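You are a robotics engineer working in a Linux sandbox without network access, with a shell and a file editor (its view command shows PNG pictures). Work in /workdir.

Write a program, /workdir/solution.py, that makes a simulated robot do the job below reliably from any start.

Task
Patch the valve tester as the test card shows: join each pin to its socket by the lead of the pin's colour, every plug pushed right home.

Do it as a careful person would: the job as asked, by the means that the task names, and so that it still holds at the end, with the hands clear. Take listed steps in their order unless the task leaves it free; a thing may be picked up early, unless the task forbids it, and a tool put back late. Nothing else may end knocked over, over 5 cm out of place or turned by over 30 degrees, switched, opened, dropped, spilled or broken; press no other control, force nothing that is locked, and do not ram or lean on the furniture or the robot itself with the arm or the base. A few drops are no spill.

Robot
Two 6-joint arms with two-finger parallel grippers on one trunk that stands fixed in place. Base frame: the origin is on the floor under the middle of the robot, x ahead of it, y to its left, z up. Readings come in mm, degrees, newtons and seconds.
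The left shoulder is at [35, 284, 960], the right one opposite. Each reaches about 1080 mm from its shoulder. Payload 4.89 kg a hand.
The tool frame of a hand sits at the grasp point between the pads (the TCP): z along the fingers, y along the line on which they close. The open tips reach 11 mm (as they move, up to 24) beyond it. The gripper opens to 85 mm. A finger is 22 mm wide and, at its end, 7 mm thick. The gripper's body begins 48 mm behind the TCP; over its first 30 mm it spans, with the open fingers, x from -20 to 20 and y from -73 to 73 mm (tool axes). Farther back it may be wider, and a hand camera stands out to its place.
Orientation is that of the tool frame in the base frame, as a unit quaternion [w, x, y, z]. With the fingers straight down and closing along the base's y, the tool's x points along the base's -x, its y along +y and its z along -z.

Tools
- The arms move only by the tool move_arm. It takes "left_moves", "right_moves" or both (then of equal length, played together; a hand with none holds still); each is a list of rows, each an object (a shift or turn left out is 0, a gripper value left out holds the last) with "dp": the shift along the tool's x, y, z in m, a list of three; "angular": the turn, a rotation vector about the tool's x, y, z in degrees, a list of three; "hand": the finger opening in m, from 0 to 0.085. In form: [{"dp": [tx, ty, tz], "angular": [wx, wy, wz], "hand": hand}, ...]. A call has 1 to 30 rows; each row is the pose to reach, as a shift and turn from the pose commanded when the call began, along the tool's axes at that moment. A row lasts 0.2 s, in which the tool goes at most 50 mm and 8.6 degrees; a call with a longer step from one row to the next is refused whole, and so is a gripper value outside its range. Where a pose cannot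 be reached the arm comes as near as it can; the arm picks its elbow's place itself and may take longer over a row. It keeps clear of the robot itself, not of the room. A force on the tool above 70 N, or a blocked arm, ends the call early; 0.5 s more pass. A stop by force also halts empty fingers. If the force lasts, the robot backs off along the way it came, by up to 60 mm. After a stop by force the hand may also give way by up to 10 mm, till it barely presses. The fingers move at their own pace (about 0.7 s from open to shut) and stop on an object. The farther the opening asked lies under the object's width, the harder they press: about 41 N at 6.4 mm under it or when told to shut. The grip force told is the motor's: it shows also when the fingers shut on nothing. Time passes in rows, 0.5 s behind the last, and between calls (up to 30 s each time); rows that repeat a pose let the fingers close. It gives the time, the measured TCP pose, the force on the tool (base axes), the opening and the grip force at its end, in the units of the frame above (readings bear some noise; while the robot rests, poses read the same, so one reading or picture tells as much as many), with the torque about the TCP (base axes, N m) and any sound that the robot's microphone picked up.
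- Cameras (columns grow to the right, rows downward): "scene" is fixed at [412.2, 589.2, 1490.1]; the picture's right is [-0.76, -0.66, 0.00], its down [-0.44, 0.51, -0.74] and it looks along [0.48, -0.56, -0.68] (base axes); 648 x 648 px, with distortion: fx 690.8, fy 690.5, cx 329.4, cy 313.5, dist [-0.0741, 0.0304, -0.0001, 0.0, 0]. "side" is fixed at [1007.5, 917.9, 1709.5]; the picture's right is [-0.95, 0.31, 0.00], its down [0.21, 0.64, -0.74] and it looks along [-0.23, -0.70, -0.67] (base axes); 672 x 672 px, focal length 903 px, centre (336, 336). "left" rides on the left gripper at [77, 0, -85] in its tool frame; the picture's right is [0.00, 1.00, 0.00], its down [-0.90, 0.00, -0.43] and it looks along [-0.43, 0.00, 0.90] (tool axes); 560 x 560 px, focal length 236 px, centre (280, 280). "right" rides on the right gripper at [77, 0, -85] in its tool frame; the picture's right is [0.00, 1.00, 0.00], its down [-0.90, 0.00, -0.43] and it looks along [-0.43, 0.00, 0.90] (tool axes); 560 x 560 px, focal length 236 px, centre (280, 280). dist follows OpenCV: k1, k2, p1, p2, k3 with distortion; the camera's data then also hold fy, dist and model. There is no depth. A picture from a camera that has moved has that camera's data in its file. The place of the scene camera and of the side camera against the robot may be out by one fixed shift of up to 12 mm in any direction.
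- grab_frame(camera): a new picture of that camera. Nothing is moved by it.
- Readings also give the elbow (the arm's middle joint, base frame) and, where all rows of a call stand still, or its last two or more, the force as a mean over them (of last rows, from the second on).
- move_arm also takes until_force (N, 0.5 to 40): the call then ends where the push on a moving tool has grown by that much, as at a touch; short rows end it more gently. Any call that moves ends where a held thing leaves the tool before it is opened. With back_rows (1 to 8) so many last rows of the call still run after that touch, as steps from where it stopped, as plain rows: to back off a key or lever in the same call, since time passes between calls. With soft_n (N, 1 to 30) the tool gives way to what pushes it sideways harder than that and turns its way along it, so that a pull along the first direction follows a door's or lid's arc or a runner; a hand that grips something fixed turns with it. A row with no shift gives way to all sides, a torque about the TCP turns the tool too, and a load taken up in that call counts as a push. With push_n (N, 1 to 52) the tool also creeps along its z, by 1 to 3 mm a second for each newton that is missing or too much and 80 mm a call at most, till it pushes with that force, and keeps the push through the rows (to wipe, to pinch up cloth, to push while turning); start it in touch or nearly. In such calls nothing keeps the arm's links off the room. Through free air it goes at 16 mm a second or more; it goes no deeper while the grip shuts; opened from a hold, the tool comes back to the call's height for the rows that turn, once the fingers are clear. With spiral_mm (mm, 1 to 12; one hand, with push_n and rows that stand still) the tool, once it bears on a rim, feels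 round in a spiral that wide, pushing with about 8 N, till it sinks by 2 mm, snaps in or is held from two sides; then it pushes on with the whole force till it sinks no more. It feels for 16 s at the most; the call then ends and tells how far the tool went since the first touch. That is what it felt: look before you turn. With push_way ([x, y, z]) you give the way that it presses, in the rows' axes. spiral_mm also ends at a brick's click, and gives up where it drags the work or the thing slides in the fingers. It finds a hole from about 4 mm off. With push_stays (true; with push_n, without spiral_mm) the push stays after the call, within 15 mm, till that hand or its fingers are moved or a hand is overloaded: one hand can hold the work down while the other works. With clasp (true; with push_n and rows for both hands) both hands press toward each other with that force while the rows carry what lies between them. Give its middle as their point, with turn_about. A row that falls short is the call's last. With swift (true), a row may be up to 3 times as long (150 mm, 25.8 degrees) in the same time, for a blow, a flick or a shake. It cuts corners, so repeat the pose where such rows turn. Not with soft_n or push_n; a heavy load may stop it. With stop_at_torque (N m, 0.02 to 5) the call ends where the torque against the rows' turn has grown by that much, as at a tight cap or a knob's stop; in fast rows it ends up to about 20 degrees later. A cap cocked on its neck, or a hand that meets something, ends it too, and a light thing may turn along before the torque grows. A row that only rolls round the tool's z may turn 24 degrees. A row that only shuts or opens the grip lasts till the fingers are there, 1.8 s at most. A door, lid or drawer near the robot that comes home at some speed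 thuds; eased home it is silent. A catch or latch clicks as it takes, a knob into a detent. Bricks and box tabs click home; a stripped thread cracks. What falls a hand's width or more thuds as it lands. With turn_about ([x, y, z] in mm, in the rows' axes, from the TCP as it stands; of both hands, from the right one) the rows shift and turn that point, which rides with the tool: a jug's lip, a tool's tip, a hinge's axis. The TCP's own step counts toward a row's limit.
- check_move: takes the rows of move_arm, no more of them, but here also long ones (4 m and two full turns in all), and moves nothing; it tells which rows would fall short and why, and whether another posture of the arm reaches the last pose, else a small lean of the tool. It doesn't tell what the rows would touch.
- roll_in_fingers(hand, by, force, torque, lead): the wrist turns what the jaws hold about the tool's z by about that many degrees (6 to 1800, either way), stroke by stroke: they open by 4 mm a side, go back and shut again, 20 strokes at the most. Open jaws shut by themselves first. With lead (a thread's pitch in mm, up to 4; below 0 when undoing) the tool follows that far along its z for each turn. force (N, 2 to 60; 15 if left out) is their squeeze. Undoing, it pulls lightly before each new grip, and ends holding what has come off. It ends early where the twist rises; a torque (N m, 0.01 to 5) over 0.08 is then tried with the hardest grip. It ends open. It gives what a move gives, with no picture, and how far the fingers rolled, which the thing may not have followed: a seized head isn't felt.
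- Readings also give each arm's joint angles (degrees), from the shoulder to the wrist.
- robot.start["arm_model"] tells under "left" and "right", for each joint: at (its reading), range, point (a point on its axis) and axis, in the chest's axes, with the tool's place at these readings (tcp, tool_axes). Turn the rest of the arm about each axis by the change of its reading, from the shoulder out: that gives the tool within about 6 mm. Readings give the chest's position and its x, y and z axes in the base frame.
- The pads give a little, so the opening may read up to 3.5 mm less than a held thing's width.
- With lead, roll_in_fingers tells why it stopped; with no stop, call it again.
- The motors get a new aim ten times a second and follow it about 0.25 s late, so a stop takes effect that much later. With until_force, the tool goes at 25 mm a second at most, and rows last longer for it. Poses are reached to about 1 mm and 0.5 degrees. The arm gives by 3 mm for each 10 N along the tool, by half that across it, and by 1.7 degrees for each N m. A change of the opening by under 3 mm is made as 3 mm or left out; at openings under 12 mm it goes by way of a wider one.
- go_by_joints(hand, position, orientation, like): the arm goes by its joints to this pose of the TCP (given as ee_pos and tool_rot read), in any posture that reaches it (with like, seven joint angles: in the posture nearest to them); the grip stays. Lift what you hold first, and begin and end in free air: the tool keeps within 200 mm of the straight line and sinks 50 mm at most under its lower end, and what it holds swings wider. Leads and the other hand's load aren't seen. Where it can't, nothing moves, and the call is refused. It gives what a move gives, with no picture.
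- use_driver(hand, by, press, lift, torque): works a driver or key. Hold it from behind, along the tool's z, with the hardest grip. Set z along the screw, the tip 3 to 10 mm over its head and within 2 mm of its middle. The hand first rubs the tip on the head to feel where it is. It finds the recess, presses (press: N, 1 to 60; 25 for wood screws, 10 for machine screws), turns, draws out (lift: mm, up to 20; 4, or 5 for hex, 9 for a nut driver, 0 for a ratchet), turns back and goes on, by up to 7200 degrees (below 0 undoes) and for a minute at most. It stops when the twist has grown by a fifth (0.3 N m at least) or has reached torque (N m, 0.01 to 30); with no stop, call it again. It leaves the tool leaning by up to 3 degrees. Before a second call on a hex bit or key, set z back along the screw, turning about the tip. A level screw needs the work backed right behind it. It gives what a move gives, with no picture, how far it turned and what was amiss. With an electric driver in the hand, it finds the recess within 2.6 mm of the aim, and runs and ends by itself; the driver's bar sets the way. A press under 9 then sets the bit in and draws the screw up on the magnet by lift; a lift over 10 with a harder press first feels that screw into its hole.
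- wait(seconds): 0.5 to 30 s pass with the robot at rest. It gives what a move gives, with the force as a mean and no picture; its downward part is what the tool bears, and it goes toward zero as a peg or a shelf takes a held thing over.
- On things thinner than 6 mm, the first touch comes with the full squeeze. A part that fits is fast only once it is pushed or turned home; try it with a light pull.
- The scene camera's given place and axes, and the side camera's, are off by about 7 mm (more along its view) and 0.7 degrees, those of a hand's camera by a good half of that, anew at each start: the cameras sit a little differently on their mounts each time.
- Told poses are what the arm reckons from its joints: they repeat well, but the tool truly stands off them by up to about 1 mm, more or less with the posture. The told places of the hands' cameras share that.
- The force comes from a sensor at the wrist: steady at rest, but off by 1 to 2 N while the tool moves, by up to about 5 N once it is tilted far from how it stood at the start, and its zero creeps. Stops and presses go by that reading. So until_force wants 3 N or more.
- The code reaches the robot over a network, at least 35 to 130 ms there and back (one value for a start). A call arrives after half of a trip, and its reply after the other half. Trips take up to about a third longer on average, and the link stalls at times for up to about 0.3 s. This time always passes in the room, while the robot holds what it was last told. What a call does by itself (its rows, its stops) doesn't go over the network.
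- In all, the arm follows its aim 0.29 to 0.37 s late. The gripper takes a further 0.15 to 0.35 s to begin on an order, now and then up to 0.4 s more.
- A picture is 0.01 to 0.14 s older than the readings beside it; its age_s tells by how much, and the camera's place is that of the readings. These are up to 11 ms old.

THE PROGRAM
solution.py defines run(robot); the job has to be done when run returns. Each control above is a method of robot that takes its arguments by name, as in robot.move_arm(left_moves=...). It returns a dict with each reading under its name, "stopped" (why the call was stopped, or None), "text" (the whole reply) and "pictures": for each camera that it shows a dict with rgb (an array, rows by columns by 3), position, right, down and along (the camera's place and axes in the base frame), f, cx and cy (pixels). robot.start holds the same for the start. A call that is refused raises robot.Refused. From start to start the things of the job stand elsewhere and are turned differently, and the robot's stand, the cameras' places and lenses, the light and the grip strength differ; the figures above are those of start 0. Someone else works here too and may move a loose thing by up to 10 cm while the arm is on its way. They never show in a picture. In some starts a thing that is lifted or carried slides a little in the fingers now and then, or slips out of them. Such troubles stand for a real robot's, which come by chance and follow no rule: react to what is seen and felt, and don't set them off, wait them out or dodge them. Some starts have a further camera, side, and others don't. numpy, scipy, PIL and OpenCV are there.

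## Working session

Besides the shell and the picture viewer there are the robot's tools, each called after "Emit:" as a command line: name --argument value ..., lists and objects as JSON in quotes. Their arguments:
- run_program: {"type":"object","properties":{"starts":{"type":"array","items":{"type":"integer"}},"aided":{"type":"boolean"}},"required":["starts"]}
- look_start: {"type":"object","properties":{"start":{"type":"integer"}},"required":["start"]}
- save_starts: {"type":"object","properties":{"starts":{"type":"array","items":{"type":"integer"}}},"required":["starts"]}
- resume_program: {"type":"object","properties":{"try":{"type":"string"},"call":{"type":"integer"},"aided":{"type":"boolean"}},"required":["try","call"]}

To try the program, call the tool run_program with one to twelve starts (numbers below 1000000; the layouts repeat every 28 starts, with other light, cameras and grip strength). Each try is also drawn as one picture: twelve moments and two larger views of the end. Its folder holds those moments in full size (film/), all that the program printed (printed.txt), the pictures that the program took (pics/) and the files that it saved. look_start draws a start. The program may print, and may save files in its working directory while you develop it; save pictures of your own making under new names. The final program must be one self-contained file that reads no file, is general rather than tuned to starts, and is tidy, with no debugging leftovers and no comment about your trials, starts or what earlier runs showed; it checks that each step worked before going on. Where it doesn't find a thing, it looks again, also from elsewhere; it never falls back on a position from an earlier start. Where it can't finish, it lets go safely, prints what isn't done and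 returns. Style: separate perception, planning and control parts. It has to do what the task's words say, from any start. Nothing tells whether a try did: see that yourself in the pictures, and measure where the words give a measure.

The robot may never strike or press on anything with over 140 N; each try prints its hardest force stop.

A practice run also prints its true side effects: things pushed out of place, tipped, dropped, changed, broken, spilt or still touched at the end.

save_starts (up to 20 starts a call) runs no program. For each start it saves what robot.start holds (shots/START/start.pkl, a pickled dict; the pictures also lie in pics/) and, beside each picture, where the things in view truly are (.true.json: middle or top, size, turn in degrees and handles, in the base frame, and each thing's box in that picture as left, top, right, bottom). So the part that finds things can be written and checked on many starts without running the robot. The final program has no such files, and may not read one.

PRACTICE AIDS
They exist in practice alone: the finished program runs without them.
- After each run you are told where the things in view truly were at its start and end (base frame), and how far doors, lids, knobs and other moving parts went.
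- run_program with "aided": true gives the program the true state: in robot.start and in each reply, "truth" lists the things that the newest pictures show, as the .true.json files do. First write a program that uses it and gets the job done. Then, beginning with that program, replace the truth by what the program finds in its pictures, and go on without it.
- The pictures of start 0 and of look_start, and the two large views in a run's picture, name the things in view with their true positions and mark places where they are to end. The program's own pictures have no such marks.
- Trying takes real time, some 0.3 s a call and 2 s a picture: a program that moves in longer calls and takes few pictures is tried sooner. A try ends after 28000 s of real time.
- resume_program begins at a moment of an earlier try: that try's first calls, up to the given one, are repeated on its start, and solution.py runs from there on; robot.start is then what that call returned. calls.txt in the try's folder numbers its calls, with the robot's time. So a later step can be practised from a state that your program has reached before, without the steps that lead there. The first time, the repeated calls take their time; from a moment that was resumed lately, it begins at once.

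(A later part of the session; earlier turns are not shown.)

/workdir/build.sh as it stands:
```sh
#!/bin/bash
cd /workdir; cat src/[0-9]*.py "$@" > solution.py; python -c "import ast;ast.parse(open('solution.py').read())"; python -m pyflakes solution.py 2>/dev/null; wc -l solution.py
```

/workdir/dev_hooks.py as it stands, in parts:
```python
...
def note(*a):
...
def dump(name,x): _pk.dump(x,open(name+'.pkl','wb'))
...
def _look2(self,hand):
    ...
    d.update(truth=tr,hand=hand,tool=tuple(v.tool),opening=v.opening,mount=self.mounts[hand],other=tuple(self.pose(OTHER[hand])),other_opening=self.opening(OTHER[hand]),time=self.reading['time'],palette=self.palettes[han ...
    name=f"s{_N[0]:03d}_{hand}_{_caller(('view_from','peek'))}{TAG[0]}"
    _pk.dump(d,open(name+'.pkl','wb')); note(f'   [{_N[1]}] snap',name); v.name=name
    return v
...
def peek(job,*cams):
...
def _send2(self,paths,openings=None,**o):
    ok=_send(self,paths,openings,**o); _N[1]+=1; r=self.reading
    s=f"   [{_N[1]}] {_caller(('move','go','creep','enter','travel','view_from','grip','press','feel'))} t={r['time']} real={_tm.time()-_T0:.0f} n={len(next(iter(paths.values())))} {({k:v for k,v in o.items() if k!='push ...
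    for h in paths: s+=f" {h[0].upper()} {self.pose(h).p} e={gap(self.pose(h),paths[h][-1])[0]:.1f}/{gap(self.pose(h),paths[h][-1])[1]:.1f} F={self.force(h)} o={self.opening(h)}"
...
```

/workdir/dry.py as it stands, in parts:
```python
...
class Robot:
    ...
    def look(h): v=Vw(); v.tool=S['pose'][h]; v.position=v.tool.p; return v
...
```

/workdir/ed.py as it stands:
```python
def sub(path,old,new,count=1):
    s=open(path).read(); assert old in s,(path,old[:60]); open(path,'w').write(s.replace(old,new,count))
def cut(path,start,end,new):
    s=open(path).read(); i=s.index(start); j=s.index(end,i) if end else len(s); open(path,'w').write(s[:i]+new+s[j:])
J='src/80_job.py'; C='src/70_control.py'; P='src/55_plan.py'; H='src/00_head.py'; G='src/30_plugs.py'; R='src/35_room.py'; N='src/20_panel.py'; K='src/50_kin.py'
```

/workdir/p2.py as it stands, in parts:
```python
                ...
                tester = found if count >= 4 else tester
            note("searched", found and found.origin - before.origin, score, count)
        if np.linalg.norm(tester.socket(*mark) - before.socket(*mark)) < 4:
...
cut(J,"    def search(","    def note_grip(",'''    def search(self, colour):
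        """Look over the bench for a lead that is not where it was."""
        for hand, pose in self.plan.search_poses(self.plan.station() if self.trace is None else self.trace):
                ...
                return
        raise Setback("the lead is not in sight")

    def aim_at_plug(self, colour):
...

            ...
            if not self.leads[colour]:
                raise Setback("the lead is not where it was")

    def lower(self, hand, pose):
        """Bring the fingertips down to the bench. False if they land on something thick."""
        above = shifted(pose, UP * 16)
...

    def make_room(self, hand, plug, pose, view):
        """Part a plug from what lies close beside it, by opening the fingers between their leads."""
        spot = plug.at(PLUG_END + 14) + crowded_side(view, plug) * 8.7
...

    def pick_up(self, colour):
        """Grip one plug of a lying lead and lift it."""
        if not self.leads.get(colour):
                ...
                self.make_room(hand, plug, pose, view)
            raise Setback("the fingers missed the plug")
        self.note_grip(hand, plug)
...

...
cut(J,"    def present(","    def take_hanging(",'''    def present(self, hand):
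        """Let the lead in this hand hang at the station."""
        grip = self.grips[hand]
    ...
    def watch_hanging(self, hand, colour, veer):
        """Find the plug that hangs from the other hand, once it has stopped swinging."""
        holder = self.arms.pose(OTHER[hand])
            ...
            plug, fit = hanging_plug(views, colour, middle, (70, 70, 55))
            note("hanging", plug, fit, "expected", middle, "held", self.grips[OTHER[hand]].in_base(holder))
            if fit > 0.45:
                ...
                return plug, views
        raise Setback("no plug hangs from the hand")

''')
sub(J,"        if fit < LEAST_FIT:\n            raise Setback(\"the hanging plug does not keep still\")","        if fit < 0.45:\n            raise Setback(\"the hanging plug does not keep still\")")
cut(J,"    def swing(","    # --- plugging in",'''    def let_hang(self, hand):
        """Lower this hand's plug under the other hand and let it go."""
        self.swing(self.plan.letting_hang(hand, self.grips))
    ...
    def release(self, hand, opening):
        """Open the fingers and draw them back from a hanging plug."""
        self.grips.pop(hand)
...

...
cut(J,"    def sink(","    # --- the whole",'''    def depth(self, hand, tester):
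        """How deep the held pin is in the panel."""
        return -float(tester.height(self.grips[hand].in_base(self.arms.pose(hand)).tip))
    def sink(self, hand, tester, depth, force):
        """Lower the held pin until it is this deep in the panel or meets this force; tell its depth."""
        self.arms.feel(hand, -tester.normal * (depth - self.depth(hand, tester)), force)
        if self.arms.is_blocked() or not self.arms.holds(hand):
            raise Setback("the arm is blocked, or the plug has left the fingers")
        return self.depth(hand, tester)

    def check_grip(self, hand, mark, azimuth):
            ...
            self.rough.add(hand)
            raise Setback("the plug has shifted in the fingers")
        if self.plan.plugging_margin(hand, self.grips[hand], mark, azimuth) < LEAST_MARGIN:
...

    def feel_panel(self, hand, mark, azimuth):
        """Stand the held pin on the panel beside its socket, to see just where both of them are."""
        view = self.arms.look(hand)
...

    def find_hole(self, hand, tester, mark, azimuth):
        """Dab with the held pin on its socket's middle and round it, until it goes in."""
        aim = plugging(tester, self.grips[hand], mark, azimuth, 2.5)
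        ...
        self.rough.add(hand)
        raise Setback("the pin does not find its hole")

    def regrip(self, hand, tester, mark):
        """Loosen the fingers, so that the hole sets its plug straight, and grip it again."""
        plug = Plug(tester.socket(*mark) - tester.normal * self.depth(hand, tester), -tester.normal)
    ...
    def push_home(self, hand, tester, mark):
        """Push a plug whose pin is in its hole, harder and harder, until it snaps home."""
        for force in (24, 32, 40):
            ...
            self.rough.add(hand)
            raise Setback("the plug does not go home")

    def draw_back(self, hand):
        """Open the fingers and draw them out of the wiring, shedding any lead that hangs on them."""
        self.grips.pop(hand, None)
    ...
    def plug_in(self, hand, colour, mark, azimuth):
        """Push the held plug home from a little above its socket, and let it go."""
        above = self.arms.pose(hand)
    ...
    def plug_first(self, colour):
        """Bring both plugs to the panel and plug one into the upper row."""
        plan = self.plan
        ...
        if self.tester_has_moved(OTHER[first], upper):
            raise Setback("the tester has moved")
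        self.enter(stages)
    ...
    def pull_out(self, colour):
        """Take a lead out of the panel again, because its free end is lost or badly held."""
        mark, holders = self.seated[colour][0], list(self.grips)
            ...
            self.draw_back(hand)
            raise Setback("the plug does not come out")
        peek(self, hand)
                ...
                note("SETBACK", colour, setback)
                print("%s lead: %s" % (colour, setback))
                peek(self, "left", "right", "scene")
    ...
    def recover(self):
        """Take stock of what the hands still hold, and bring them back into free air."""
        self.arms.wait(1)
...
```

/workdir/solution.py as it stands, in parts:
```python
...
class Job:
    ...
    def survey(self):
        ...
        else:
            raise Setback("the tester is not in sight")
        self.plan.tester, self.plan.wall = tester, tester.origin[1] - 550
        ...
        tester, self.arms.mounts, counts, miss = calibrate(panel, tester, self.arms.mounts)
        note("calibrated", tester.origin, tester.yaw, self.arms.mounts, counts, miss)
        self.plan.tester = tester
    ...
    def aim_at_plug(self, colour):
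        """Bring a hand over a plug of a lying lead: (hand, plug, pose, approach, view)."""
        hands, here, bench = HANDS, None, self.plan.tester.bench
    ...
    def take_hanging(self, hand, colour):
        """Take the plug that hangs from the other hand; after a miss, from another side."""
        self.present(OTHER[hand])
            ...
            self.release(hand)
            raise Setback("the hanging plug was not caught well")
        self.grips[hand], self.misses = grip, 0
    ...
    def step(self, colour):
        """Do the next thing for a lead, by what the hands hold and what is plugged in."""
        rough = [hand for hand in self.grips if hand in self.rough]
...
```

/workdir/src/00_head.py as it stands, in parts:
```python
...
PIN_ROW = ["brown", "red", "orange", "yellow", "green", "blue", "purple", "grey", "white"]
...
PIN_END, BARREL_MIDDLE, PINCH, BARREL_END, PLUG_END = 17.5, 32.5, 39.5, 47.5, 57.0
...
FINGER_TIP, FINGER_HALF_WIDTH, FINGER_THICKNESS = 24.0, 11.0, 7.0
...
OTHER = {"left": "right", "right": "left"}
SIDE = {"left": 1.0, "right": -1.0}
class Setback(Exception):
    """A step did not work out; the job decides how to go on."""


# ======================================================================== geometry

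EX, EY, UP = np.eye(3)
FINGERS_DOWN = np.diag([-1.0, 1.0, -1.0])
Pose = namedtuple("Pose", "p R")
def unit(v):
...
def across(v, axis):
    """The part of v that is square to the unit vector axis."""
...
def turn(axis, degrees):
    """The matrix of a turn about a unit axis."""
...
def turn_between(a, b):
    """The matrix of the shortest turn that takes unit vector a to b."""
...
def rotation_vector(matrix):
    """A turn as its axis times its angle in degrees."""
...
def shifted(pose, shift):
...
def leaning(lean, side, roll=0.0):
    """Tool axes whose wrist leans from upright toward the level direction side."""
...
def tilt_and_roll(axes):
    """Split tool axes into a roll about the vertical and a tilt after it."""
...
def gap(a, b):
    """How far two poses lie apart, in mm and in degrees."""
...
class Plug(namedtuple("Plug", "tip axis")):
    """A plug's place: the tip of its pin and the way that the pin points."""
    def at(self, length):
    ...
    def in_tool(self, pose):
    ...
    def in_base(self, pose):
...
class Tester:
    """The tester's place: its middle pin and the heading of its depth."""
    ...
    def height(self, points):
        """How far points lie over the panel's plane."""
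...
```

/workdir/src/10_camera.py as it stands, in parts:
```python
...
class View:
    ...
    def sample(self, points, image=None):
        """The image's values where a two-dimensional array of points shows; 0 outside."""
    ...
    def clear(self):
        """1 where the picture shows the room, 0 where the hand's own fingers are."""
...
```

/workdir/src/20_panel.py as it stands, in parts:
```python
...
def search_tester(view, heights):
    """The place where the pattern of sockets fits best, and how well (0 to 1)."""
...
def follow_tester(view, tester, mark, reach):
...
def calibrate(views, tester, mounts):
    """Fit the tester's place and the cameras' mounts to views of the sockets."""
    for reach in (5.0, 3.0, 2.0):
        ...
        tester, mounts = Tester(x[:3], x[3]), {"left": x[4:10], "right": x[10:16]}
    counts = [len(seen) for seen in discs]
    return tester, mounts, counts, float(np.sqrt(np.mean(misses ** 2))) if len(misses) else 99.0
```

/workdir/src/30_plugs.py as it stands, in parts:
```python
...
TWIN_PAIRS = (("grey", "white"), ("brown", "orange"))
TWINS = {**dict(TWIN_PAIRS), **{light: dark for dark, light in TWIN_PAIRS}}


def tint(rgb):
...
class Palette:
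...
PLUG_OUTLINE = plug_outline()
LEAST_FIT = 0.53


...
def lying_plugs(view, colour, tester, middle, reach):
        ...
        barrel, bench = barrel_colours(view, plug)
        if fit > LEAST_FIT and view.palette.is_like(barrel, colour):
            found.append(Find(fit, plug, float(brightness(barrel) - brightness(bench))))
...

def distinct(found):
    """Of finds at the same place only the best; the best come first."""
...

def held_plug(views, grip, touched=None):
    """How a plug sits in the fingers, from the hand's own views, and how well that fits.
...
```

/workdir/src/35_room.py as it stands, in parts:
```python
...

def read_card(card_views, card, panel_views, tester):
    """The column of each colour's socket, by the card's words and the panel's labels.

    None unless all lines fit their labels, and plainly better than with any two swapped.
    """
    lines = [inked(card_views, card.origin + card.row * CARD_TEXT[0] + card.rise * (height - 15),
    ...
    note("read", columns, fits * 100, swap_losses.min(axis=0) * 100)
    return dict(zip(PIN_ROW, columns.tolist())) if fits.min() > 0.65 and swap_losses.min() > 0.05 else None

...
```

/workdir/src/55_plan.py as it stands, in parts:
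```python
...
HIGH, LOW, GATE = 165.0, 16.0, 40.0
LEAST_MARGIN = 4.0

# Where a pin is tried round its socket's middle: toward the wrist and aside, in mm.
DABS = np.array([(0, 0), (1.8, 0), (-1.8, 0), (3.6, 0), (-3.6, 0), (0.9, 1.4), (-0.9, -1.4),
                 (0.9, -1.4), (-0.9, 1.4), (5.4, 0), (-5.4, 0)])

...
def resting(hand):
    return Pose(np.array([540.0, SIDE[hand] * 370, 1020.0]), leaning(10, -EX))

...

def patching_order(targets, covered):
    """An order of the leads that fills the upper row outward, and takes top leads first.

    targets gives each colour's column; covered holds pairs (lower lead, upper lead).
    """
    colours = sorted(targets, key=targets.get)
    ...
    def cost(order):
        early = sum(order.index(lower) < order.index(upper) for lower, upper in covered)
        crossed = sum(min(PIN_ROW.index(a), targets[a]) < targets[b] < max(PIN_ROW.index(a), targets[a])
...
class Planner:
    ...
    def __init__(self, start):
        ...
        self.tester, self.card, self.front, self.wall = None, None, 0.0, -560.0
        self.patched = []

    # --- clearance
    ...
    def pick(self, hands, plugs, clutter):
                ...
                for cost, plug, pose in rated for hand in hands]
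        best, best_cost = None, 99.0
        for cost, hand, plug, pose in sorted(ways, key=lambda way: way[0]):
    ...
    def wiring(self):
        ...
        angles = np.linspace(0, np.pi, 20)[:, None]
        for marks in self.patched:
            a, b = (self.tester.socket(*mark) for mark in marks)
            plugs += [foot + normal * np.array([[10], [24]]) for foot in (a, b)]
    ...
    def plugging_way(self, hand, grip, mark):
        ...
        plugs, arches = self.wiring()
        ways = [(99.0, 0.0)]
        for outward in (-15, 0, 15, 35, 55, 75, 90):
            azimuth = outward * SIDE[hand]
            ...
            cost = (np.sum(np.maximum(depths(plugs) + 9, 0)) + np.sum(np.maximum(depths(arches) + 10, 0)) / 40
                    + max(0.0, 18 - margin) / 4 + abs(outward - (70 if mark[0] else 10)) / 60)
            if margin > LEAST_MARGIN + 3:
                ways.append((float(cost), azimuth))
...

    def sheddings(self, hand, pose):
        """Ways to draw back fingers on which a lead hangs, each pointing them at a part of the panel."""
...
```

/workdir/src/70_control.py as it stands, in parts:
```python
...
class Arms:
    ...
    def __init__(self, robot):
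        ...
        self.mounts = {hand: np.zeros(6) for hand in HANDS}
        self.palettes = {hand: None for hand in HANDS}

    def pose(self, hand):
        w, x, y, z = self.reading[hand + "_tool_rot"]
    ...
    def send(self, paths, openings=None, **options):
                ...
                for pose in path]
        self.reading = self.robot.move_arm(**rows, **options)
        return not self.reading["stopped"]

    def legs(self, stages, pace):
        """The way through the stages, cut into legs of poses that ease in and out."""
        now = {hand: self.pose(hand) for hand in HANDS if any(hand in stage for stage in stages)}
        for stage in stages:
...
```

```bash
cd /workdir && mkdir -p old && cp -r src old/src_015b && cat > p1.py <<'E'
from ed import *
# ---- perception
sub(G,'''TWINS = {**dict(TWIN_PAIRS), **{light: dark for dark, light in TWIN_PAIRS}}
''','''TWINS = {**dict(TWIN_PAIRS), **{light: dark for dark, light in TWIN_PAIRS}}
USUAL_LEVELS = {"grey": 0.28, "white": 0.82, "brown": 0.05, "orange": 0.72}
''')
sub(G,"LEAST_FIT = 0.53\n","GOOD_FIT, FAINT_FIT = 0.53, 0.36\n")
sub(G,"if fit > LEAST_FIT and","if fit > GOOD_FIT and")
sub(G,'''def distinct(found):''','''def still_lying(view, colour, plugs):
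    """Those of these lying plugs that a view bears out, if only faintly, each fitted anew."""
    fits = [fit_plug([view], colour, plug, (2, 2, 0.01), (5, 0.01)) for plug in plugs]
    return [plug for plug, fit in fits if fit > FAINT_FIT]


def distinct(found):''')
sub(G,'''def held_plug(views''','''def hole_brightness(views, colour, tester, mark):
    """How bright a socket's middle is at the least, against its lead's colour; an open hole is dark."""
    angles = np.linspace(0, 2 * np.pi, 12, endpoint=False)[None, :, None]
    ring = np.cos(angles) * tester.row + np.sin(angles) * tester.uphill
    socket, pin = tester.socket(*mark), tester.socket(0, PIN_ROW.index(colour))
    return min((view.sample(socket + ring).max(axis=2).min() / np.median(view.sample(pin + 8 * ring).max(axis=2))
                for view in views if view.sample(socket + 8 * ring, view.clear()).min() > 0.99), default=1.0)


def held_plug(views''')
sub(R,'''def read_card(card_views, card, panel_views, tester):
    """The column of each colour's socket, by the card's words and the panel's labels.

    None unless all lines fit their labels, and plainly better than with any two swapped.
    """''','''def read_card(card_views, card, panel_views, tester, doubt):
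    """The column of each colour's socket, by the card's words and the panel's labels.

    None unless all lines fit their labels, and better by doubt than with any two swapped.
    """''')
sub(R,"if fits.min() > 0.65 and swap_losses.min() > 0.05 else None","if fits.min() > 0.6 and swap_losses.min() > doubt else None")
# ---- planning
sub(P,'''    return Pose(np.array([540.0, SIDE[hand] * 370, 1020.0]), leaning(10, -EX))''','''    return Pose(np.array([450.0, SIDE[hand] * 365, 1130.0]), leaning(10, -EX))''')
sub(P,'''LEAST_MARGIN = 4.0
''','''LEAST_MARGIN = 4.0

# The awkwardness of a way that cannot be taken.
NO_WAY = 99.0
''')
sub(P,'''def patching_order(targets, covered):
    """An order of the leads that fills the upper row outward, and takes top leads first.

    targets gives each colour's column; covered holds pairs (lower lead, upper lead).
    """''','''def patching_order(targets, waits):
    """An order of the leads that fills the upper row outward.

    targets gives each colour's column; waits holds pairs (lead, lead that should go before it).
    """''')
sub(P,"early = sum(order.index(lower) < order.index(upper) for lower, upper in covered)","early = sum(order.index(later) < order.index(sooner) for later, sooner in waits)")
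sub(P,"best, best_cost = None, 99.0","best, best_cost = None, NO_WAY",2)
sub(P,"        self.patched = []\n","        self.patched = {}\n")
sub(P,"        for marks in self.patched:\n","        for marks in self.patched.values():\n")
sub(P,'''        ways = [(99.0, 0.0)]
        for outward in (-15, 0, 15, 35, 55, 75, 90):''','''        ways = [(NO_WAY, 0.0)]
        for outward in (-15, 0, 15, 35, 55, 75, 90) if mark[0] else (-15, 0, 8, 15, 25, 40, 55, 70):''')
sub(P,'''                    + max(0.0, 18 - margin) / 4 + abs(outward - (70 if mark[0] else 10)) / 60)
''','''                    + max(0.0, 18 - margin) / 4 + (abs(outward - 70) / 60 if mark[0] else abs(outward - 8) / 40))
''')
cut(P,"    def sheddings(self",None,'''    def sharing(self, grips, marks):
        """Which hand best takes the first of two sockets: (hand, its way there, the other hand's way)."""
        ways = [(hand, self.plugging_way(hand, grips[hand], marks[0]),
                 self.plugging_way(OTHER[hand], grips[OTHER[hand]], marks[1])) for hand in HANDS]
        return min(ways, key=lambda way: way[1][0] + way[2][0])

    def slants(self, marks):
        """The slant of each hand's plug for a lead's two sockets; a flatter hand reaches farther."""
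        def cost(slants):
            _, first, second = self.sharing({hand: slanted_grip(slants[hand] - 3) for hand in HANDS}, marks)
            return first[0] + second[0] + sum(slants.values()) - 2 * BEST_GRIP.slant

        usual, *flatter = (dict(zip(HANDS, np.add(BEST_GRIP.slant, more))) for more in product((0, 8), repeat=2))
        return usual if cost(usual) < 8 else min([usual] + flatter, key=cost)

    def overhung(self, colour, marks):
        """Pairs (lead, this lead) for the pins over which a hand has to lean to reach this lead's pin."""
        grips = {hand: slanted_grip(slant) for hand, slant in self.slants(marks).items()}
        azimuth = self.sharing(grips, marks)[2][1]
        return {(other, colour) for column, other in enumerate(PIN_ROW)
                if abs(azimuth) > 30 and 0 < (marks[1][1] - column) * np.sign(azimuth) <= 2}

    def sheddings(self, hand, pose):
        """Ways to draw back fingers on which a lead hangs.

        They slacken it, point at one part of the panel or another, and rise out of the wiring.
        """
        tester, turns = self.tester, []
        for row, column in ((0.5, 4), (0, 0), (0, 8), (1, 0), (1, 8)):
            toward = unit(tester.socket(row, column) + tester.normal * 30 - pose.p)
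            turning = rotation_vector(turn_between(pose.R[:, 2], toward))
            turns.append(turn(unit(turning), min(np.linalg.norm(turning) + 10, 30)) @ pose.R)
        outward = tester.uphill * (GATE if (pose.p - tester.origin) @ tester.uphill > 0 else -GATE)
        ways = [(pose.R, tester.normal * 40 + outward), (pose.R, tester.normal * 80)]
        for axes, shift in ways + [(axes, UP * 20 - axes[:, 2] * 80) for axes in turns]:
            eased = Pose(pose.p + pose.R[:, 2] * 10, axes)
            drawn = shifted(eased, shift)
            risen = shifted(drawn, UP * max(0.0, HIGH - tester.height(drawn.p)) - EX * 20)
            way = [{hand: eased}, {hand: drawn}, {hand: risen}]
            if min(self.margin(stage, {hand: OPEN_AT_PANEL}) for stage in way) > LEAST_MARGIN:
                yield way

    def lowering(self, poses, grips):
        """Poses that bring held plugs straight down, as near to what lies under them as the arms can go."""
        while True:
            lower = {hand: shifted(pose, -UP * 8) if hand in grips else pose for hand, pose in poses.items()}
            ends = [grips[hand].in_base(lower[hand]).at(length) for hand in grips for length in (0, PLUG_END)]
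            if self.distance(np.array(ends)).min() < 8 or self.margin(lower, dict.fromkeys(HANDS, 40.0)) < 0:
                return {hand: poses[hand] for hand in grips}
            poses = lower


''')
# ---- control
sub(C,'''        self.palettes = {hand: None for hand in HANDS}
''','''        self.palettes = {hand: None for hand in HANDS}
        self.pops = 0
''')
sub(C,'''        self.reading = self.robot.move_arm(**rows, **options)
''','''        try:
            self.reading = self.robot.move_arm(**rows, **options)
        except self.robot.Refused as refusal:
            raise Setback("a move was refused (%s)" % refusal)
        self.pops += self.heard("pop")
''')
E
python p1.py
cat > src/75_hands.py <<'E'

class Hands:
    """Moves the hands along planned ways, and keeps track of the plugs that they hold."""

    RESISTANCE = 7.0

    def __init__(self, arms, plan):
        self.arms, self.plan = arms, plan
        self.grips, self.badly_held, self.trail = {}, set(), []

    def go(self, *stages, **options):
        if not self.arms.move(*stages, **options):
            raise Setback("a move ended early (%s)" % (self.arms.reading["stopped"] or "it fell short"))
        if not all(self.arms.holds(hand) for hand in self.grips):
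            raise Setback("a plug left the fingers")

    def travel(self, goals, openings=None, hanging=None, pace=Arms.ROW_MM):
        """Bring hands to their goals through free air."""
        widths = {hand: max(self.arms.opening(hand), (openings or {}).get(hand, 0)) for hand in HANDS}
        stages = self.plan.route(self.arms.poses(), goals, widths, hanging)
        self.go(*stages, openings=openings, pace=pace)

    def swing(self, goals):
        """Bring both hands, with one lead between them, to their goals."""
        self.go(*self.plan.swing(self.arms.poses(), self.grips, goals), pace=30)

    def creep(self, *stages):
        """Go where leads may be in the way, and stop at any resistance."""
        self.go(*stages, until_force=self.RESISTANCE)

    def enter(self, stages):
        """Creep through stages, and keep the way back."""
        for stage in stages:
            self.trail.append({hand: self.arms.pose(hand) for hand in stage})
            self.creep(stage)

    def leave(self):
        """Go back the way that was entered."""
        while self.trail:
            self.arms.move(self.trail.pop(), until_force=2 * self.RESISTANCE)

    def settle(self, hand, pose):
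        """Take out what a move has left between a hand and its pose."""
        for _ in range(2):
            distance, angle = gap(self.arms.pose(hand), pose)
            if distance > 0.8 or angle > 0.6:
                self.go({hand: pose}, pace=15)

    def rest(self, hand):
        if gap(self.arms.pose(hand), resting(hand))[0] > 10:
            self.travel({hand: resting(hand)})

    def view_from(self, hand, pose, **options):
        self.travel({hand: pose}, **options)
        return self.arms.look(hand)

    def views_from(self, hand, poses):
        """Views from those of the poses that the hand can take, with the other hand at rest."""
        self.rest(OTHER[hand])
        return [self.view_from(hand, pose) for pose in poses if self.plan.is_free(hand, pose)]

    def note_grip(self, hand, plug):
        """Remember how a plug sits in the fingers, which have centred it."""
        held = plug.in_tool(self.arms.pose(hand))
        self.grips[hand] = Plug(held.tip * (1, 0, 1), unit(held.axis * (1, 0, 1)))
        self.badly_held.discard(hand)
        note("grip", hand, self.grips[hand])

    def held(self, hand):
        """Where the plug in this hand is."""
        return self.grips[hand].in_base(self.arms.pose(hand))


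E
cat > src/80_job.py <<'E'
# ========================================================================= the job

class Skill:
    """One part of the job, done with the hands."""

    def __init__(self, hands):
        self.hands, self.arms, self.plan, self.grips = hands, hands.arms, hands.plan, hands.grips


class Surveying(Skill):
    """Finds the tester, puts the cameras right, reads the card and looks over the bench."""

    def find_tester(self):
        self.plan.tester = self.plan.card = None
        for hand, y, spread in (("left", -40, 10), ("right", -160, 40), ("left", 160, 40)):
            for view in self.hands.views_from(hand, [Pose(np.array([740.0, y, 980.0]), FINGERS_DOWN)]):
                tester, score = search_tester(view, 781 + np.arange(-spread, spread + 1, 10))
                if score > 0.5:
                    self.plan.tester, self.plan.wall = tester, tester.origin[1] - 550
                    return view
        raise Setback("the tester is not in sight")

    def measure_tester(self):
        """Fit the tester's place, the cameras' mounts and their colours; give the views of the panel."""
        views = [self.find_tester()]
        middle = self.plan.tester.origin + self.plan.tester.uphill * 25
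        for hand, side in SIDE.items():
            views += self.hands.views_from(hand, [looking(middle, *place) for place in (
                (200, 5, 180, 0), (200, 22, 180, 0), (190, 35, 180 - 40 * side, -45 * side),
                (190, 30, 180 + 30 * side, 40 * side), (170, 50, 180, 0))])
        tester, mounts, counts, miss = calibrate(views, self.plan.tester, self.arms.mounts)
        note("calibrated", tester.origin, tester.yaw, mounts, counts, miss)
        if miss > 1.0 or min(counts.values()) < 30:
            raise Setback("the views of the tester do not agree")
        self.plan.tester, self.arms.mounts = tester, mounts
        for hand in HANDS:
            self.arms.palettes[hand] = Palette([view for view in views if view.hand == hand], tester)
        dump("survey", (tester.origin, tester.yaw, self.arms.mounts, {h: p.__dict__ for h, p in self.arms.palettes.items()}))
        return views

    def read_targets(self, panel):
        """The column of each colour's socket; while in doubt, look at the card and the labels again."""
        tester, views = self.plan.tester, []
        for ahead, aside, rise, doubt in ((-10, 70, 240, 0.05), (20, 10, 280, 0.04), (-40, 130, 210, 0.01)):
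            for hand in HANDS[::-1]:
                views += self.hands.views_from(hand, [
                    Pose(tester.origin + (ahead, aside * SIDE[hand], rise), leaning(70, -EX))])
            card, fit = find_card(views, tester) if views else (None, 0.0)
            note("card", card and card.origin, fit)
            if fit > 0.7:
                self.plan.card = card
                targets = read_card(views, card, panel, tester, doubt)
                if targets:
                    return targets
            for hand in HANDS:
                panel += self.hands.views_from(hand, [looking(tester.socket(1.4, column), 165, 15, 180, 0)
                                                      for column in (1, 4, 7)])
        raise Setback("the test card cannot be read")

    def look_over_bench(self):
        """Find the bench's ends, and give views of the leads on it."""
        tester, views = self.plan.tester, []
        for hand, side in SIDE.items():
            views += self.hands.views_from(hand, [Pose(tester.origin + (ahead, 270 * side, 110), leaning(lean, -EX))
                                                  for ahead, lean in ((-60, 5), (70, 20))])
        self.plan.front, self.plan.wall = bench_ends(views, tester)
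        note("room", self.plan.card.origin, 0, self.plan.front, self.plan.wall)
        return views


class Lifting(Skill):
    """Finds a lying lead and lifts it by one plug."""

    def __init__(self, hands):
        super().__init__(hands)
        self.leads, self.levels, self.overviews, self.trace = {}, dict(USUAL_LEVELS), [], None

    def take_stock(self, views):
        """Note the leads that the views show; give the pairs (lower, upper) that lie across each other."""
        finds = lying_leads(views, self.plan.tester)
        self.leads = {colour: [find.plug for find in pair] for colour, pair in finds.items()}
        self.levels.update({colour: np.mean([find.level for find in pair]) for colour, pair in finds.items()})
        self.overviews = views
        note("leads", {c: [(round(f.fit, 2), f.plug.middle, round(f.level, 2)) for f in p] for c, p in finds.items()})
        return {pair for view in views for pair in covered_leads(view, self.leads, self.plan.tester.bench)}

    def plugs_in_view(self, view, colour, middle, reach):
        finds, twin = lying_plugs(view, colour, self.plan.tester, middle, reach), TWINS.get(colour)
        if twin and twin not in self.plan.patched:
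            finds = [find for find in finds
                     if abs(find.level - self.levels[colour]) < abs(find.level - self.levels[twin])]
        return [find.plug for find in finds[:2]]

    def search(self, colour):
        """Look over the bench for a lead that is not where it was."""
        for hand, pose in self.plan.search_poses(self.plan.station() if self.trace is None else self.trace):
            for view in self.hands.views_from(hand, [pose]):
                self.leads[colour] = self.plugs_in_view(view, colour, view.tool.p, 300)
                if self.leads[colour]:
                    self.overviews.append(view)
                    return
        raise Setback("the lead is not in sight")

    def aim_at_plug(self, colour):
        """Bring a hand over a plug of a lying lead: (hand, plug, pose, approach, view)."""
        hands, here, bench = HANDS, None, self.plan.tester.bench
        plugs = self.leads.pop(colour)
        self.trace = plugs[0].middle
        view = min(self.overviews[::-1], key=lambda view: np.linalg.norm(view.position - self.trace))
        for attempt in range(4):
            def clutter(pose):
                moved = gap(here, pose)[1] / 40 + gap(here, pose)[0] / 100 if attempt else 0
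                return 25 * clutter_under(view, pose, bench) + moved

            hand, plug, pose, approach = self.plan.pick(hands, plugs, clutter)
            note("pick", colour, plug, tilt_and_roll(pose.R), clutter_under(view, pose, bench))
            if attempt == 3 or attempt and np.all(np.less(gap(here, approach), (50, 15))):
                self.leads[colour] = plugs
                return hand, plug, pose, approach, view
            self.hands.rest(OTHER[hand])
            view = self.hands.view_from(hand, approach, openings={hand: OPEN_TO_PICK})
            hands, here = [hand], view.tool
            plugs = self.plugs_in_view(view, colour, plug.middle, 150) or still_lying(view, colour, plugs)
            if not plugs:
                raise Setback("the lead is not where it was")

    def lower(self, hand, pose):
        """Bring the fingertips down to the bench. False if they land on something thick."""
        above = shifted(pose, UP * 16)
        self.hands.go({hand: above}, pace=25)
        self.hands.settle(hand, above)
        self.arms.move({hand: pose}, pace=4, until_force=4)
        return self.arms.pose(hand).p[2] < pose.p[2] + 4.5

    def make_room(self, hand, plug, pose, view):
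        """Part a plug from what lies close beside it, by opening the fingers between their leads."""
        spot = plug.at(PLUG_END + 14) + crowded_side(view, plug) * 8.7
        rake = shifted(pose, across(spot - pose.p - pose.R[:, 2] * FINGER_TIP, UP))
        if self.plan.margin({hand: rake}, {hand: 40.0}) > LEAST_MARGIN:
            self.hands.go({hand: shifted(pose, UP * 16)}, pace=15)
            self.arms.grip(hand, SHUT)
            self.lower(hand, rake)
            self.arms.grip(hand, 40.0)
            peek(self, hand)

    def pick_up(self, colour):
        """Grip one plug of a lying lead and lift it."""
        if not self.leads.get(colour):
            self.search(colour)
        hand, plug, pose, approach, view = self.aim_at_plug(colour)
        self.hands.trail = [{hand: approach}, {hand: shifted(pose, UP * 25)}]
        if not (self.lower(hand, pose) and 9.5 < self.arms.grip(hand, SHUT) < 18):
            peek(self, hand)
            self.arms.grip(hand, max(OPEN_TO_PICK, self.arms.opening(hand) + 6))
            if clutter_under(view, pose, self.plan.tester.bench) > 0.1:
                self.make_room(hand, plug, pose, view)
            raise Setback("the fingers missed the plug")
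        self.hands.note_grip(hand, plug)
        self.hands.badly_held.add(hand)
        del self.leads[colour]
        self.hands.leave()


class Passing(Skill):
    """Passes a lead from hand to hand, so that each gets a plug in a grip fit for the panel."""

    def __init__(self, hands):
        super().__init__(hands)
        self.slants, self.misses = dict.fromkeys(HANDS, BEST_GRIP.slant), 0

    def present(self, hand):
        """Let the lead in this hand hang at the station."""
        grip = self.grips[hand]
        if np.linalg.norm(hanging_place(self.hands.held(hand)) - self.plan.station()) > 10:
            self.hands.rest(OTHER[hand])
            widths = {each: self.arms.opening(each) for each in HANDS}
            self.hands.creep(*self.plan.lifting(self.arms.poses(), hand, grip, widths))
            self.hands.travel({hand: self.plan.holding(hand, grip)}, hanging=(hand, grip), pace=30)

    def watch_hanging(self, hand, colour):
        """Find the plug that hangs from the other hand, once it has stopped swinging."""
        middle, wanted = hanging_place(self.hands.held(OTHER[hand])), GOOD_FIT
        pairs = list(self.plan.watching(hand, middle, self.arms.pose(OTHER[hand])))
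        for first, second in (2 * pairs)[:3]:
            self.hands.travel({hand: first}, openings={hand: OPEN_TO_TAKE})
            self.arms.wait(4)
            views = [self.arms.look(hand), self.hands.view_from(hand, second)]
            plug, fit = hanging_plug(views, colour, middle, (70, 70, 55))
            note("hanging", plug, fit, "expected", middle, "held", self.hands.held(OTHER[hand]))
            if fit > wanted:
                return plug, views
            middle, wanted = plug.middle if fit > FAINT_FIT else middle, FAINT_FIT
        raise Setback("no plug hangs from the hand")

    def take_hanging(self, hand, colour):
        """Take the plug that hangs from the other hand; after a miss, from another side."""
        self.present(OTHER[hand])
        holder = self.arms.pose(OTHER[hand])
        veer, slant = ((0, 0), (20, 5), (-20, 5))[self.misses % 3]
        grip = slanted_grip(self.slants[hand] + slant)
        self.misses += 1
        plug, views = self.watch_hanging(hand, colour)
        self.hands.go({hand: backed(self.plan.taking(hand, plug, grip, holder, veer), 50)}, pace=25)
        plug, fit = fit_plug(views + [self.arms.look(hand)], colour, plug, (2, 2, 2), (4, 4))
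        note("refit", plug, fit)
        if fit < FAINT_FIT:
            raise Setback("the hanging plug does not keep still")
        pose = self.plan.taking(hand, plug, grip, holder, veer)
        self.hands.go({hand: pose}, pace=15)
        self.hands.settle(hand, pose)
        width = self.arms.grip(hand, SHUT)
        self.hands.note_grip(hand, plug)
        grip, fit = held_plug([self.arms.look(hand)], self.grips[hand])
        note("TAKEN", width, grip.in_base(self.arms.pose(hand)), grip.slant, grip.tip - self.grips[hand].tip, fit)
        if not (10.5 < width < 13.5 and is_fit_to_plug(grip)):
            self.release(hand)
            raise Setback("the hanging plug was not caught well")
        self.grips[hand], self.misses = grip, 0

    def let_hang(self, hand):
        """Lower this hand's plug under the other hand and let it go."""
        self.hands.swing(self.plan.letting_hang(hand, self.grips))
        self.release(hand)

    def release(self, hand):
        """Open the fingers and draw them back from a hanging plug."""
        self.grips.pop(hand)
        self.arms.grip(hand, OPEN_TO_TAKE)
        self.hands.go({hand: backed(self.arms.pose(hand), 60)}, pace=20)


class Plugging(Skill):
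    """Brings held plugs to their sockets and pushes them home."""

    def __init__(self, hands):
        super().__init__(hands)
        self.seated = {colour: [] for colour in PIN_ROW}

    def check_tester(self, hand, mark):
        """Look whether the tester still stands where it did; if not, find it anew and start over."""
        view, before = self.arms.look(hand), self.plan.tester
        tester, count = follow_tester(view, before, mark, 4.0)
        note("tester", tester.origin - before.origin, tester.yaw - before.yaw, count)
        if count < 3:
            found, _ = search_tester(view, [before.origin[2]])
            if found:
                found, count = follow_tester(view, found, mark, 5.0)
                tester = found if count >= 4 else tester
            note("searched", found and found.origin - before.origin, count)
        if np.linalg.norm(tester.socket(*mark) - before.socket(*mark)) > 4:
            self.plan.tester = Tester([*tester.origin[:2], before.origin[2]], tester.yaw)
            raise Setback("the tester has moved")

    def reject_grip(self, hand, reason):
        self.hands.badly_held.add(hand)
        raise Setback(reason)

    def depth(self, hand, tester):
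        """How deep the held pin is in the panel."""
        return -float(tester.height(self.hands.held(hand).tip))

    def sink(self, hand, tester, depth, force):
        """Lower the held pin until it is this deep in the panel or meets this force; tell its depth."""
        self.arms.feel(hand, -tester.normal * (depth - self.depth(hand, tester)), force)
        if self.arms.is_blocked() or not self.arms.holds(hand):
            raise Setback("the arm is blocked, or the plug has left the fingers")
        return self.depth(hand, tester)

    def feel_panel(self, hand, mark, azimuth):
        """Stand the held pin on the panel beside its socket, to see just where both of them are."""
        hover = self.arms.look(hand)
        tester, count = follow_tester(hover, self.plan.tester, mark, 4.0)
        note("hover", tester.origin - self.plan.tester.origin, count)
        pose = plugging(tester, self.grips[hand], mark, azimuth, 10)
        self.hands.creep({hand: shifted(pose, pose.R[:, 1] * 5.5)})
        if self.sink(hand, tester, 12, 6) < -5:
            self.sink(hand, tester, 12, 12)
        touch = self.arms.look(hand)
        tester, count = follow_tester(touch, tester, mark, 3.0)
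        note("before", self.depth(hand, tester), self.grips[hand].tip, self.grips[hand].slant)
        self.grips[hand], fit = held_plug([hover, touch], self.grips[hand], tester)
        note("touch", tester.origin - self.plan.tester.origin, count, self.grips[hand].tip, self.grips[hand].slant, fit)
        touch.name and dump(touch.name[:4] + "_touch", (tester.origin, tester.yaw, tuple(self.grips[hand]), mark))
        if not is_fit_to_plug(self.grips[hand]):
            self.reject_grip(hand, "the plug has shifted in the fingers")
        if self.plan.plugging_margin(hand, self.grips[hand], mark, azimuth) < LEAST_MARGIN:
            raise Setback("the arm cannot push the plug home from this side")
        return tester

    def find_hole(self, hand, tester, mark, azimuth):
        """Dab with the held pin on its socket's middle and round it, until it goes in."""
        aim = plugging(tester, self.grips[hand], mark, azimuth, 2.5)
        ways = np.array([unit(across(aim.R[:, 0], tester.normal)), aim.R[:, 1]])
        for offset in DABS:
            lifted = shifted(self.arms.pose(hand), tester.normal * (2.5 + self.depth(hand, tester)))
            self.hands.go({hand: lifted}, {hand: shifted(aim, offset @ ways)}, pace=6)
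            depths = [0.0, self.sink(hand, tester, 9, 7)]
            while depths[-2] + 0.5 < depths[-1] < 4:
                depths.append(self.sink(hand, tester, 9, 9))
            note("DAB", offset, depths[1:], ways @ (self.hands.held(hand).tip - tester.socket(*mark)))
            if depths[-1] >= 4:
                return
        self.reject_grip(hand, "the pin does not find its hole")

    def regrip(self, hand, tester, mark):
        """Loosen the fingers, so that the hole sets its plug straight, and grip it again."""
        plug = Plug(tester.socket(*mark) - tester.normal * self.depth(hand, tester), -tester.normal)
        self.arms.grip(hand, 16.0)
        self.arms.grip(hand, SHUT)
        self.hands.note_grip(hand, plug)

    def push_home(self, hand, tester, mark):
        """Push a plug whose pin is in its hole, harder and harder, until it snaps home."""
        for force in (24, 32, 40):
            depth = self.sink(hand, tester, PIN_END + 22, force)
            note("PUSH", force, depth, self.arms.heard("snap"))
            if self.arms.heard("snap"):
                return
            if depth > 5.5:
                self.regrip(hand, tester, mark)
        if depth > 11:
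            self.arms.press(hand, self.grips[hand].axis, 52)
        if not self.arms.heard("snap"):
            self.reject_grip(hand, "the plug does not go home")

    def draw_back(self, hand):
        """Open the fingers and draw them out of the wiring, shedding any lead that hangs on them."""
        self.grips.pop(hand, None)
        self.hands.trail = []
        self.arms.grip(hand, OPEN_AT_PANEL)
        self.arms.move({hand: backed(self.arms.pose(hand), 140)}, until_force=Hands.RESISTANCE)
        ways = list(self.plan.sheddings(hand, self.arms.pose(hand))) if self.arms.reading["stopped"] else []
        for force, way in product((7, 14, 22), ways):
            note("SHED"); peek(self, hand)
            self.arms.move(*way, until_force=force)
            if not self.arms.reading["stopped"]:
                return
        if ways:
            raise Caught("a lead hangs on the %s hand's fingers" % hand)

    def plug_in(self, hand, colour, mark, azimuth):
        """Push the held plug home from a little above its socket, and let it go."""
        above = self.arms.pose(hand)
        try:
            tester = self.feel_panel(hand, mark, azimuth)
            self.find_hole(hand, tester, mark, azimuth)
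            self.push_home(hand, tester, mark)
        except Setback:
            peek(self, hand)
            pose, normal = self.arms.pose(hand), self.plan.tester.normal
            self.arms.move({hand: shifted(pose, normal * ((above.p - pose.p) @ normal))}, pace=5)
            raise
        peek(self, hand)
        self.seated[colour].append(mark)
        self.draw_back(hand)

    def plug_first(self, colour, marks):
        """Bring both plugs to the panel and plug one into the upper row."""
        hand, (cost, azimuth), (other_cost, _) = way = self.plan.sharing(self.grips, marks)
        note("ways", way)
        if max(cost, other_cost) >= NO_WAY:
            self.reject_grip(hand if cost >= NO_WAY else OTHER[hand], "the plug cannot reach its socket as held")
        high, *stages = self.plan.entering(hand, self.grips[hand], marks[0], azimuth)
        self.hands.swing(high)
        self.check_tester(OTHER[hand], marks[0])
        self.hands.enter(stages)
        self.plug_in(hand, colour, marks[0], azimuth)

    def plug_second(self, colour, mark):
        """Plug the end that is still held into the pin of the lead's colour."""
        (hand, grip), = self.grips.items()
        self.hands.rest(OTHER[hand])
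        cost, azimuth = self.plan.plugging_way(hand, grip, mark)
        note("way", cost, azimuth)
        if cost >= NO_WAY:
            self.reject_grip(hand, "the plug cannot reach its pin as held")
        before, *stages = self.plan.entering(hand, grip, mark, azimuth)
        self.hands.creep(before)
        self.check_tester(hand, mark)
        self.hands.enter(stages)
        self.plug_in(hand, colour, mark, azimuth)

    def reach_seated(self, hand, mark, azimuth):
        """Bring the open fingers round a plug that stands in the panel; give the tester as seen there."""
        home = plugging(self.plan.tester, BEST_GRIP, mark, azimuth, -PIN_END)
        outward = self.plan.tester.uphill * (25 if mark[0] else -25)
        self.hands.travel({hand: shifted(backed(home, 140), outward)}, openings={hand: OPEN_AT_PANEL})
        self.check_tester(hand, mark)
        self.hands.enter([{hand: shifted(backed(home, 50), outward)}, {hand: backed(home, 50)}])
        tester, _ = follow_tester(self.arms.look(hand), self.plan.tester, mark, 4.0)
        self.hands.enter([{hand: plugging(tester, BEST_GRIP, mark, azimuth, -PIN_END)}])
        return tester

    def pull_out(self, colour):
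        """Take a lead out of the panel again, because its free end is lost or badly held."""
        mark = self.seated[colour][0]
        (cost, azimuth), hand = min((self.plan.plugging_way(hand, BEST_GRIP, mark), hand)
                                    for hand in HANDS if hand not in self.grips)
        if cost >= NO_WAY:
            raise Setback("the seated plug cannot be reached")
        *ways_out, low = self.plan.entering(hand, BEST_GRIP, mark, azimuth)
        if self.grips:
            self.hands.creep({OTHER[hand]: low[OTHER[hand]]})
        else:
            self.hands.rest(OTHER[hand])
        tester = self.reach_seated(hand, mark, azimuth)
        gripped = 10.5 < self.arms.grip(hand, SHUT) < 13.5
        if gripped:
            self.hands.note_grip(hand, Plug(tester.socket(*mark) - tester.normal * PIN_END, -tester.normal))
            self.arms.feel(hand, tester.normal * (PIN_END + LOW), 25)
        if not gripped or self.depth(hand, tester) > 0:
            self.draw_back(hand)
            raise Setback("the plug does not come out")
        peek(self, hand)
        self.seated[colour].remove(mark)
        self.hands.trail = [{each: stage[each] for each in self.grips} for stage in ways_out]
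        self.hands.leave()

    def put_down(self):
        """Lower whatever the hands hold until it nearly lies, let go and draw back."""
        if self.grips:
            self.arms.move(self.plan.lowering(self.arms.poses(), self.grips), until_force=4)
        for hand in list(self.grips):
            self.draw_back(hand)

    def inspect(self):
        """Look whether the seated plugs still cover their holes, and forget those that do not."""
        tester, views = self.plan.tester, []
        middle = tester.origin + tester.uphill * 25 + tester.normal * 30
        for hand, side in SIDE.items():
            views += self.hands.views_from(hand, [looking(middle, 260, 20, 180, 0),
                                                  looking(middle, 260, 35, 180 - 35 * side, -30 * side)])
        note("holes", self.arms.pops, {c: [hole_brightness(views, c, tester, m) for m in ms] for c, ms in self.seated.items()})
        for colour, marks in self.seated.items():
            self.seated[colour] = [mark for mark in marks if hole_brightness(views, colour, tester, mark)
                                   > (0.38 if self.arms.pops else 0.28)]


class Job:
    """Surveys the bench, patches lead after lead, and checks the panel at the end."""

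    SURVEYS, ROUNDS, SETBACKS_A_LEAD, SETBACKS_IN_ALL = 3, 3, 10, 50

    def __init__(self, robot):
        self.arms, self.plan = Arms(robot), Planner(robot.start)
        self.hands = Hands(self.arms, self.plan)
        self.surveying, self.lifting = Surveying(self.hands), Lifting(self.hands)
        self.passing, self.plugging = Passing(self.hands), Plugging(self.hands)
        self.grips, self.seated = self.hands.grips, self.plugging.seated
        self.marks, self.setbacks = {}, 0

    def survey(self):
        """Find out where everything is and what the card asks; give the order of the leads."""
        for _ in range(self.SURVEYS):
            try:
                targets = self.surveying.read_targets(self.surveying.measure_tester())
                waits = self.lifting.take_stock(self.surveying.look_over_bench())
                break
            except Setback as setback:
                note("SETBACK survey", setback)
                print("survey: %s" % setback)
        else:
            raise Setback("the bench could not be surveyed")
        self.marks = {colour: ((1, targets[colour]), (0, column)) for column, colour in enumerate(PIN_ROW)}
        for colour in PIN_ROW[0], PIN_ROW[-1]:
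            waits |= self.plan.overhung(colour, self.marks[colour])
        note("order", patching_order(targets, waits), waits)
        return patching_order(targets, waits)

    def step(self, colour):
        """Do the next thing for a lead, by what the hands hold and what is plugged in."""
        badly_held = [hand for hand in self.grips if hand in self.hands.badly_held]
        if self.seated[colour] and self.grips and not badly_held:
            self.plugging.plug_second(colour, self.marks[colour][1])
        elif self.seated[colour]:
            self.plugging.pull_out(colour)
        elif not self.grips:
            self.lifting.pick_up(colour)
        elif len(self.grips) == 1:
            self.passing.take_hanging(OTHER[next(iter(self.grips))], colour)
        elif badly_held:
            self.passing.let_hang(badly_held[0])
        else:
            self.plugging.plug_first(colour, self.marks[colour])

    def recover(self):
        """Take stock of what the hands still hold, and bring them back into free air."""
        self.arms.wait(1)
        for hand in [hand for hand in self.grips if not self.arms.holds(hand)]:
            self.lifting.trace = self.hands.held(hand).middle
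            del self.grips[hand]
        self.hands.leave()

    def patch(self, colour):
        """Patch one lead, going on from wherever a setback leaves it; after too many, put it down."""
        self.plan.patched.pop(colour, None)
        self.passing.slants = self.plan.slants(self.marks[colour])
        note("slants", self.passing.slants)
        limit = min(self.setbacks + self.SETBACKS_A_LEAD, self.SETBACKS_IN_ALL)
        while len(self.seated[colour]) < 2:
            if self.setbacks >= limit:
                return self.plugging.put_down()
            try:
                self.step(colour)
            except Setback as setback:
                note("SETBACK", colour, setback)
                print("%s lead: %s" % (colour, setback))
                peek(self, "left", "right", "scene")
                self.setbacks += 1
                self.recover()
        self.plan.patched[colour] = self.marks[colour]

    def undone(self, colours):
        return [colour for colour in colours if len(self.seated[colour]) < 2]

    def work(self):
        order = self.survey()
        for _ in range(self.ROUNDS):
            for colour in self.undone(order):
                self.patch(colour)
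            self.plugging.inspect()
            if not self.undone(order):
                return

    def withdraw(self):
        """Let go of whatever is still held, and take both hands away."""
        self.plugging.put_down()
        for hand in HANDS:
            self.hands.rest(hand)


def run(robot):
    job = Job(robot)
    for part in (job.work, job.withdraw):
        try:
            part()
        except Setback as setback:
            print("Stopped: %s." % setback)
        except Caught as caught:
            print("Stopped, since a harder pull would drag the tester: %s." % caught)
            break
    undone = job.undone(PIN_ROW)
    print("Not patched: %s." % ", ".join(undone) if undone else "All nine leads are patched.")


E
python - <<'E'
from ed import *
sub(H,'''    """A step did not work out; the job decides how to go on."""
''','''    """A step did not work out; the job decides how to go on."""


class Caught(Exception):
    """A hand cannot be freed from the wiring, so the job ends there."""
''')
sub(N,"    counts = [len(seen) for seen in discs]\n","    counts = {hand: sum(len(seen) for view, seen in zip(views, discs) if view.hand == hand) for hand in HANDS}\n")
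sub(N,'''    """Fit the tester's place and the cameras' mounts to views of the sockets."""''','''    """Fit the tester and the cameras' mounts to views: (tester, mounts, sockets seen by each, miss)."""''')
E
cat > e4.py <<'E'
_run=run
def run(robot):
    try: _run(robot)
    except Exception as e:
        note(_tb.format_exc()); print('failed',TAG,repr(e)[:200])
E
sed -i "s/('view_from','peek')/('view_from','views_from','peek')/; s/'view_from','grip','press','feel'/'view_from','views_from','grip','press','feel'/" dev_hooks.py; ./build.sh dev_hooks.py e4.py
```

```text
2259 solution.py
```

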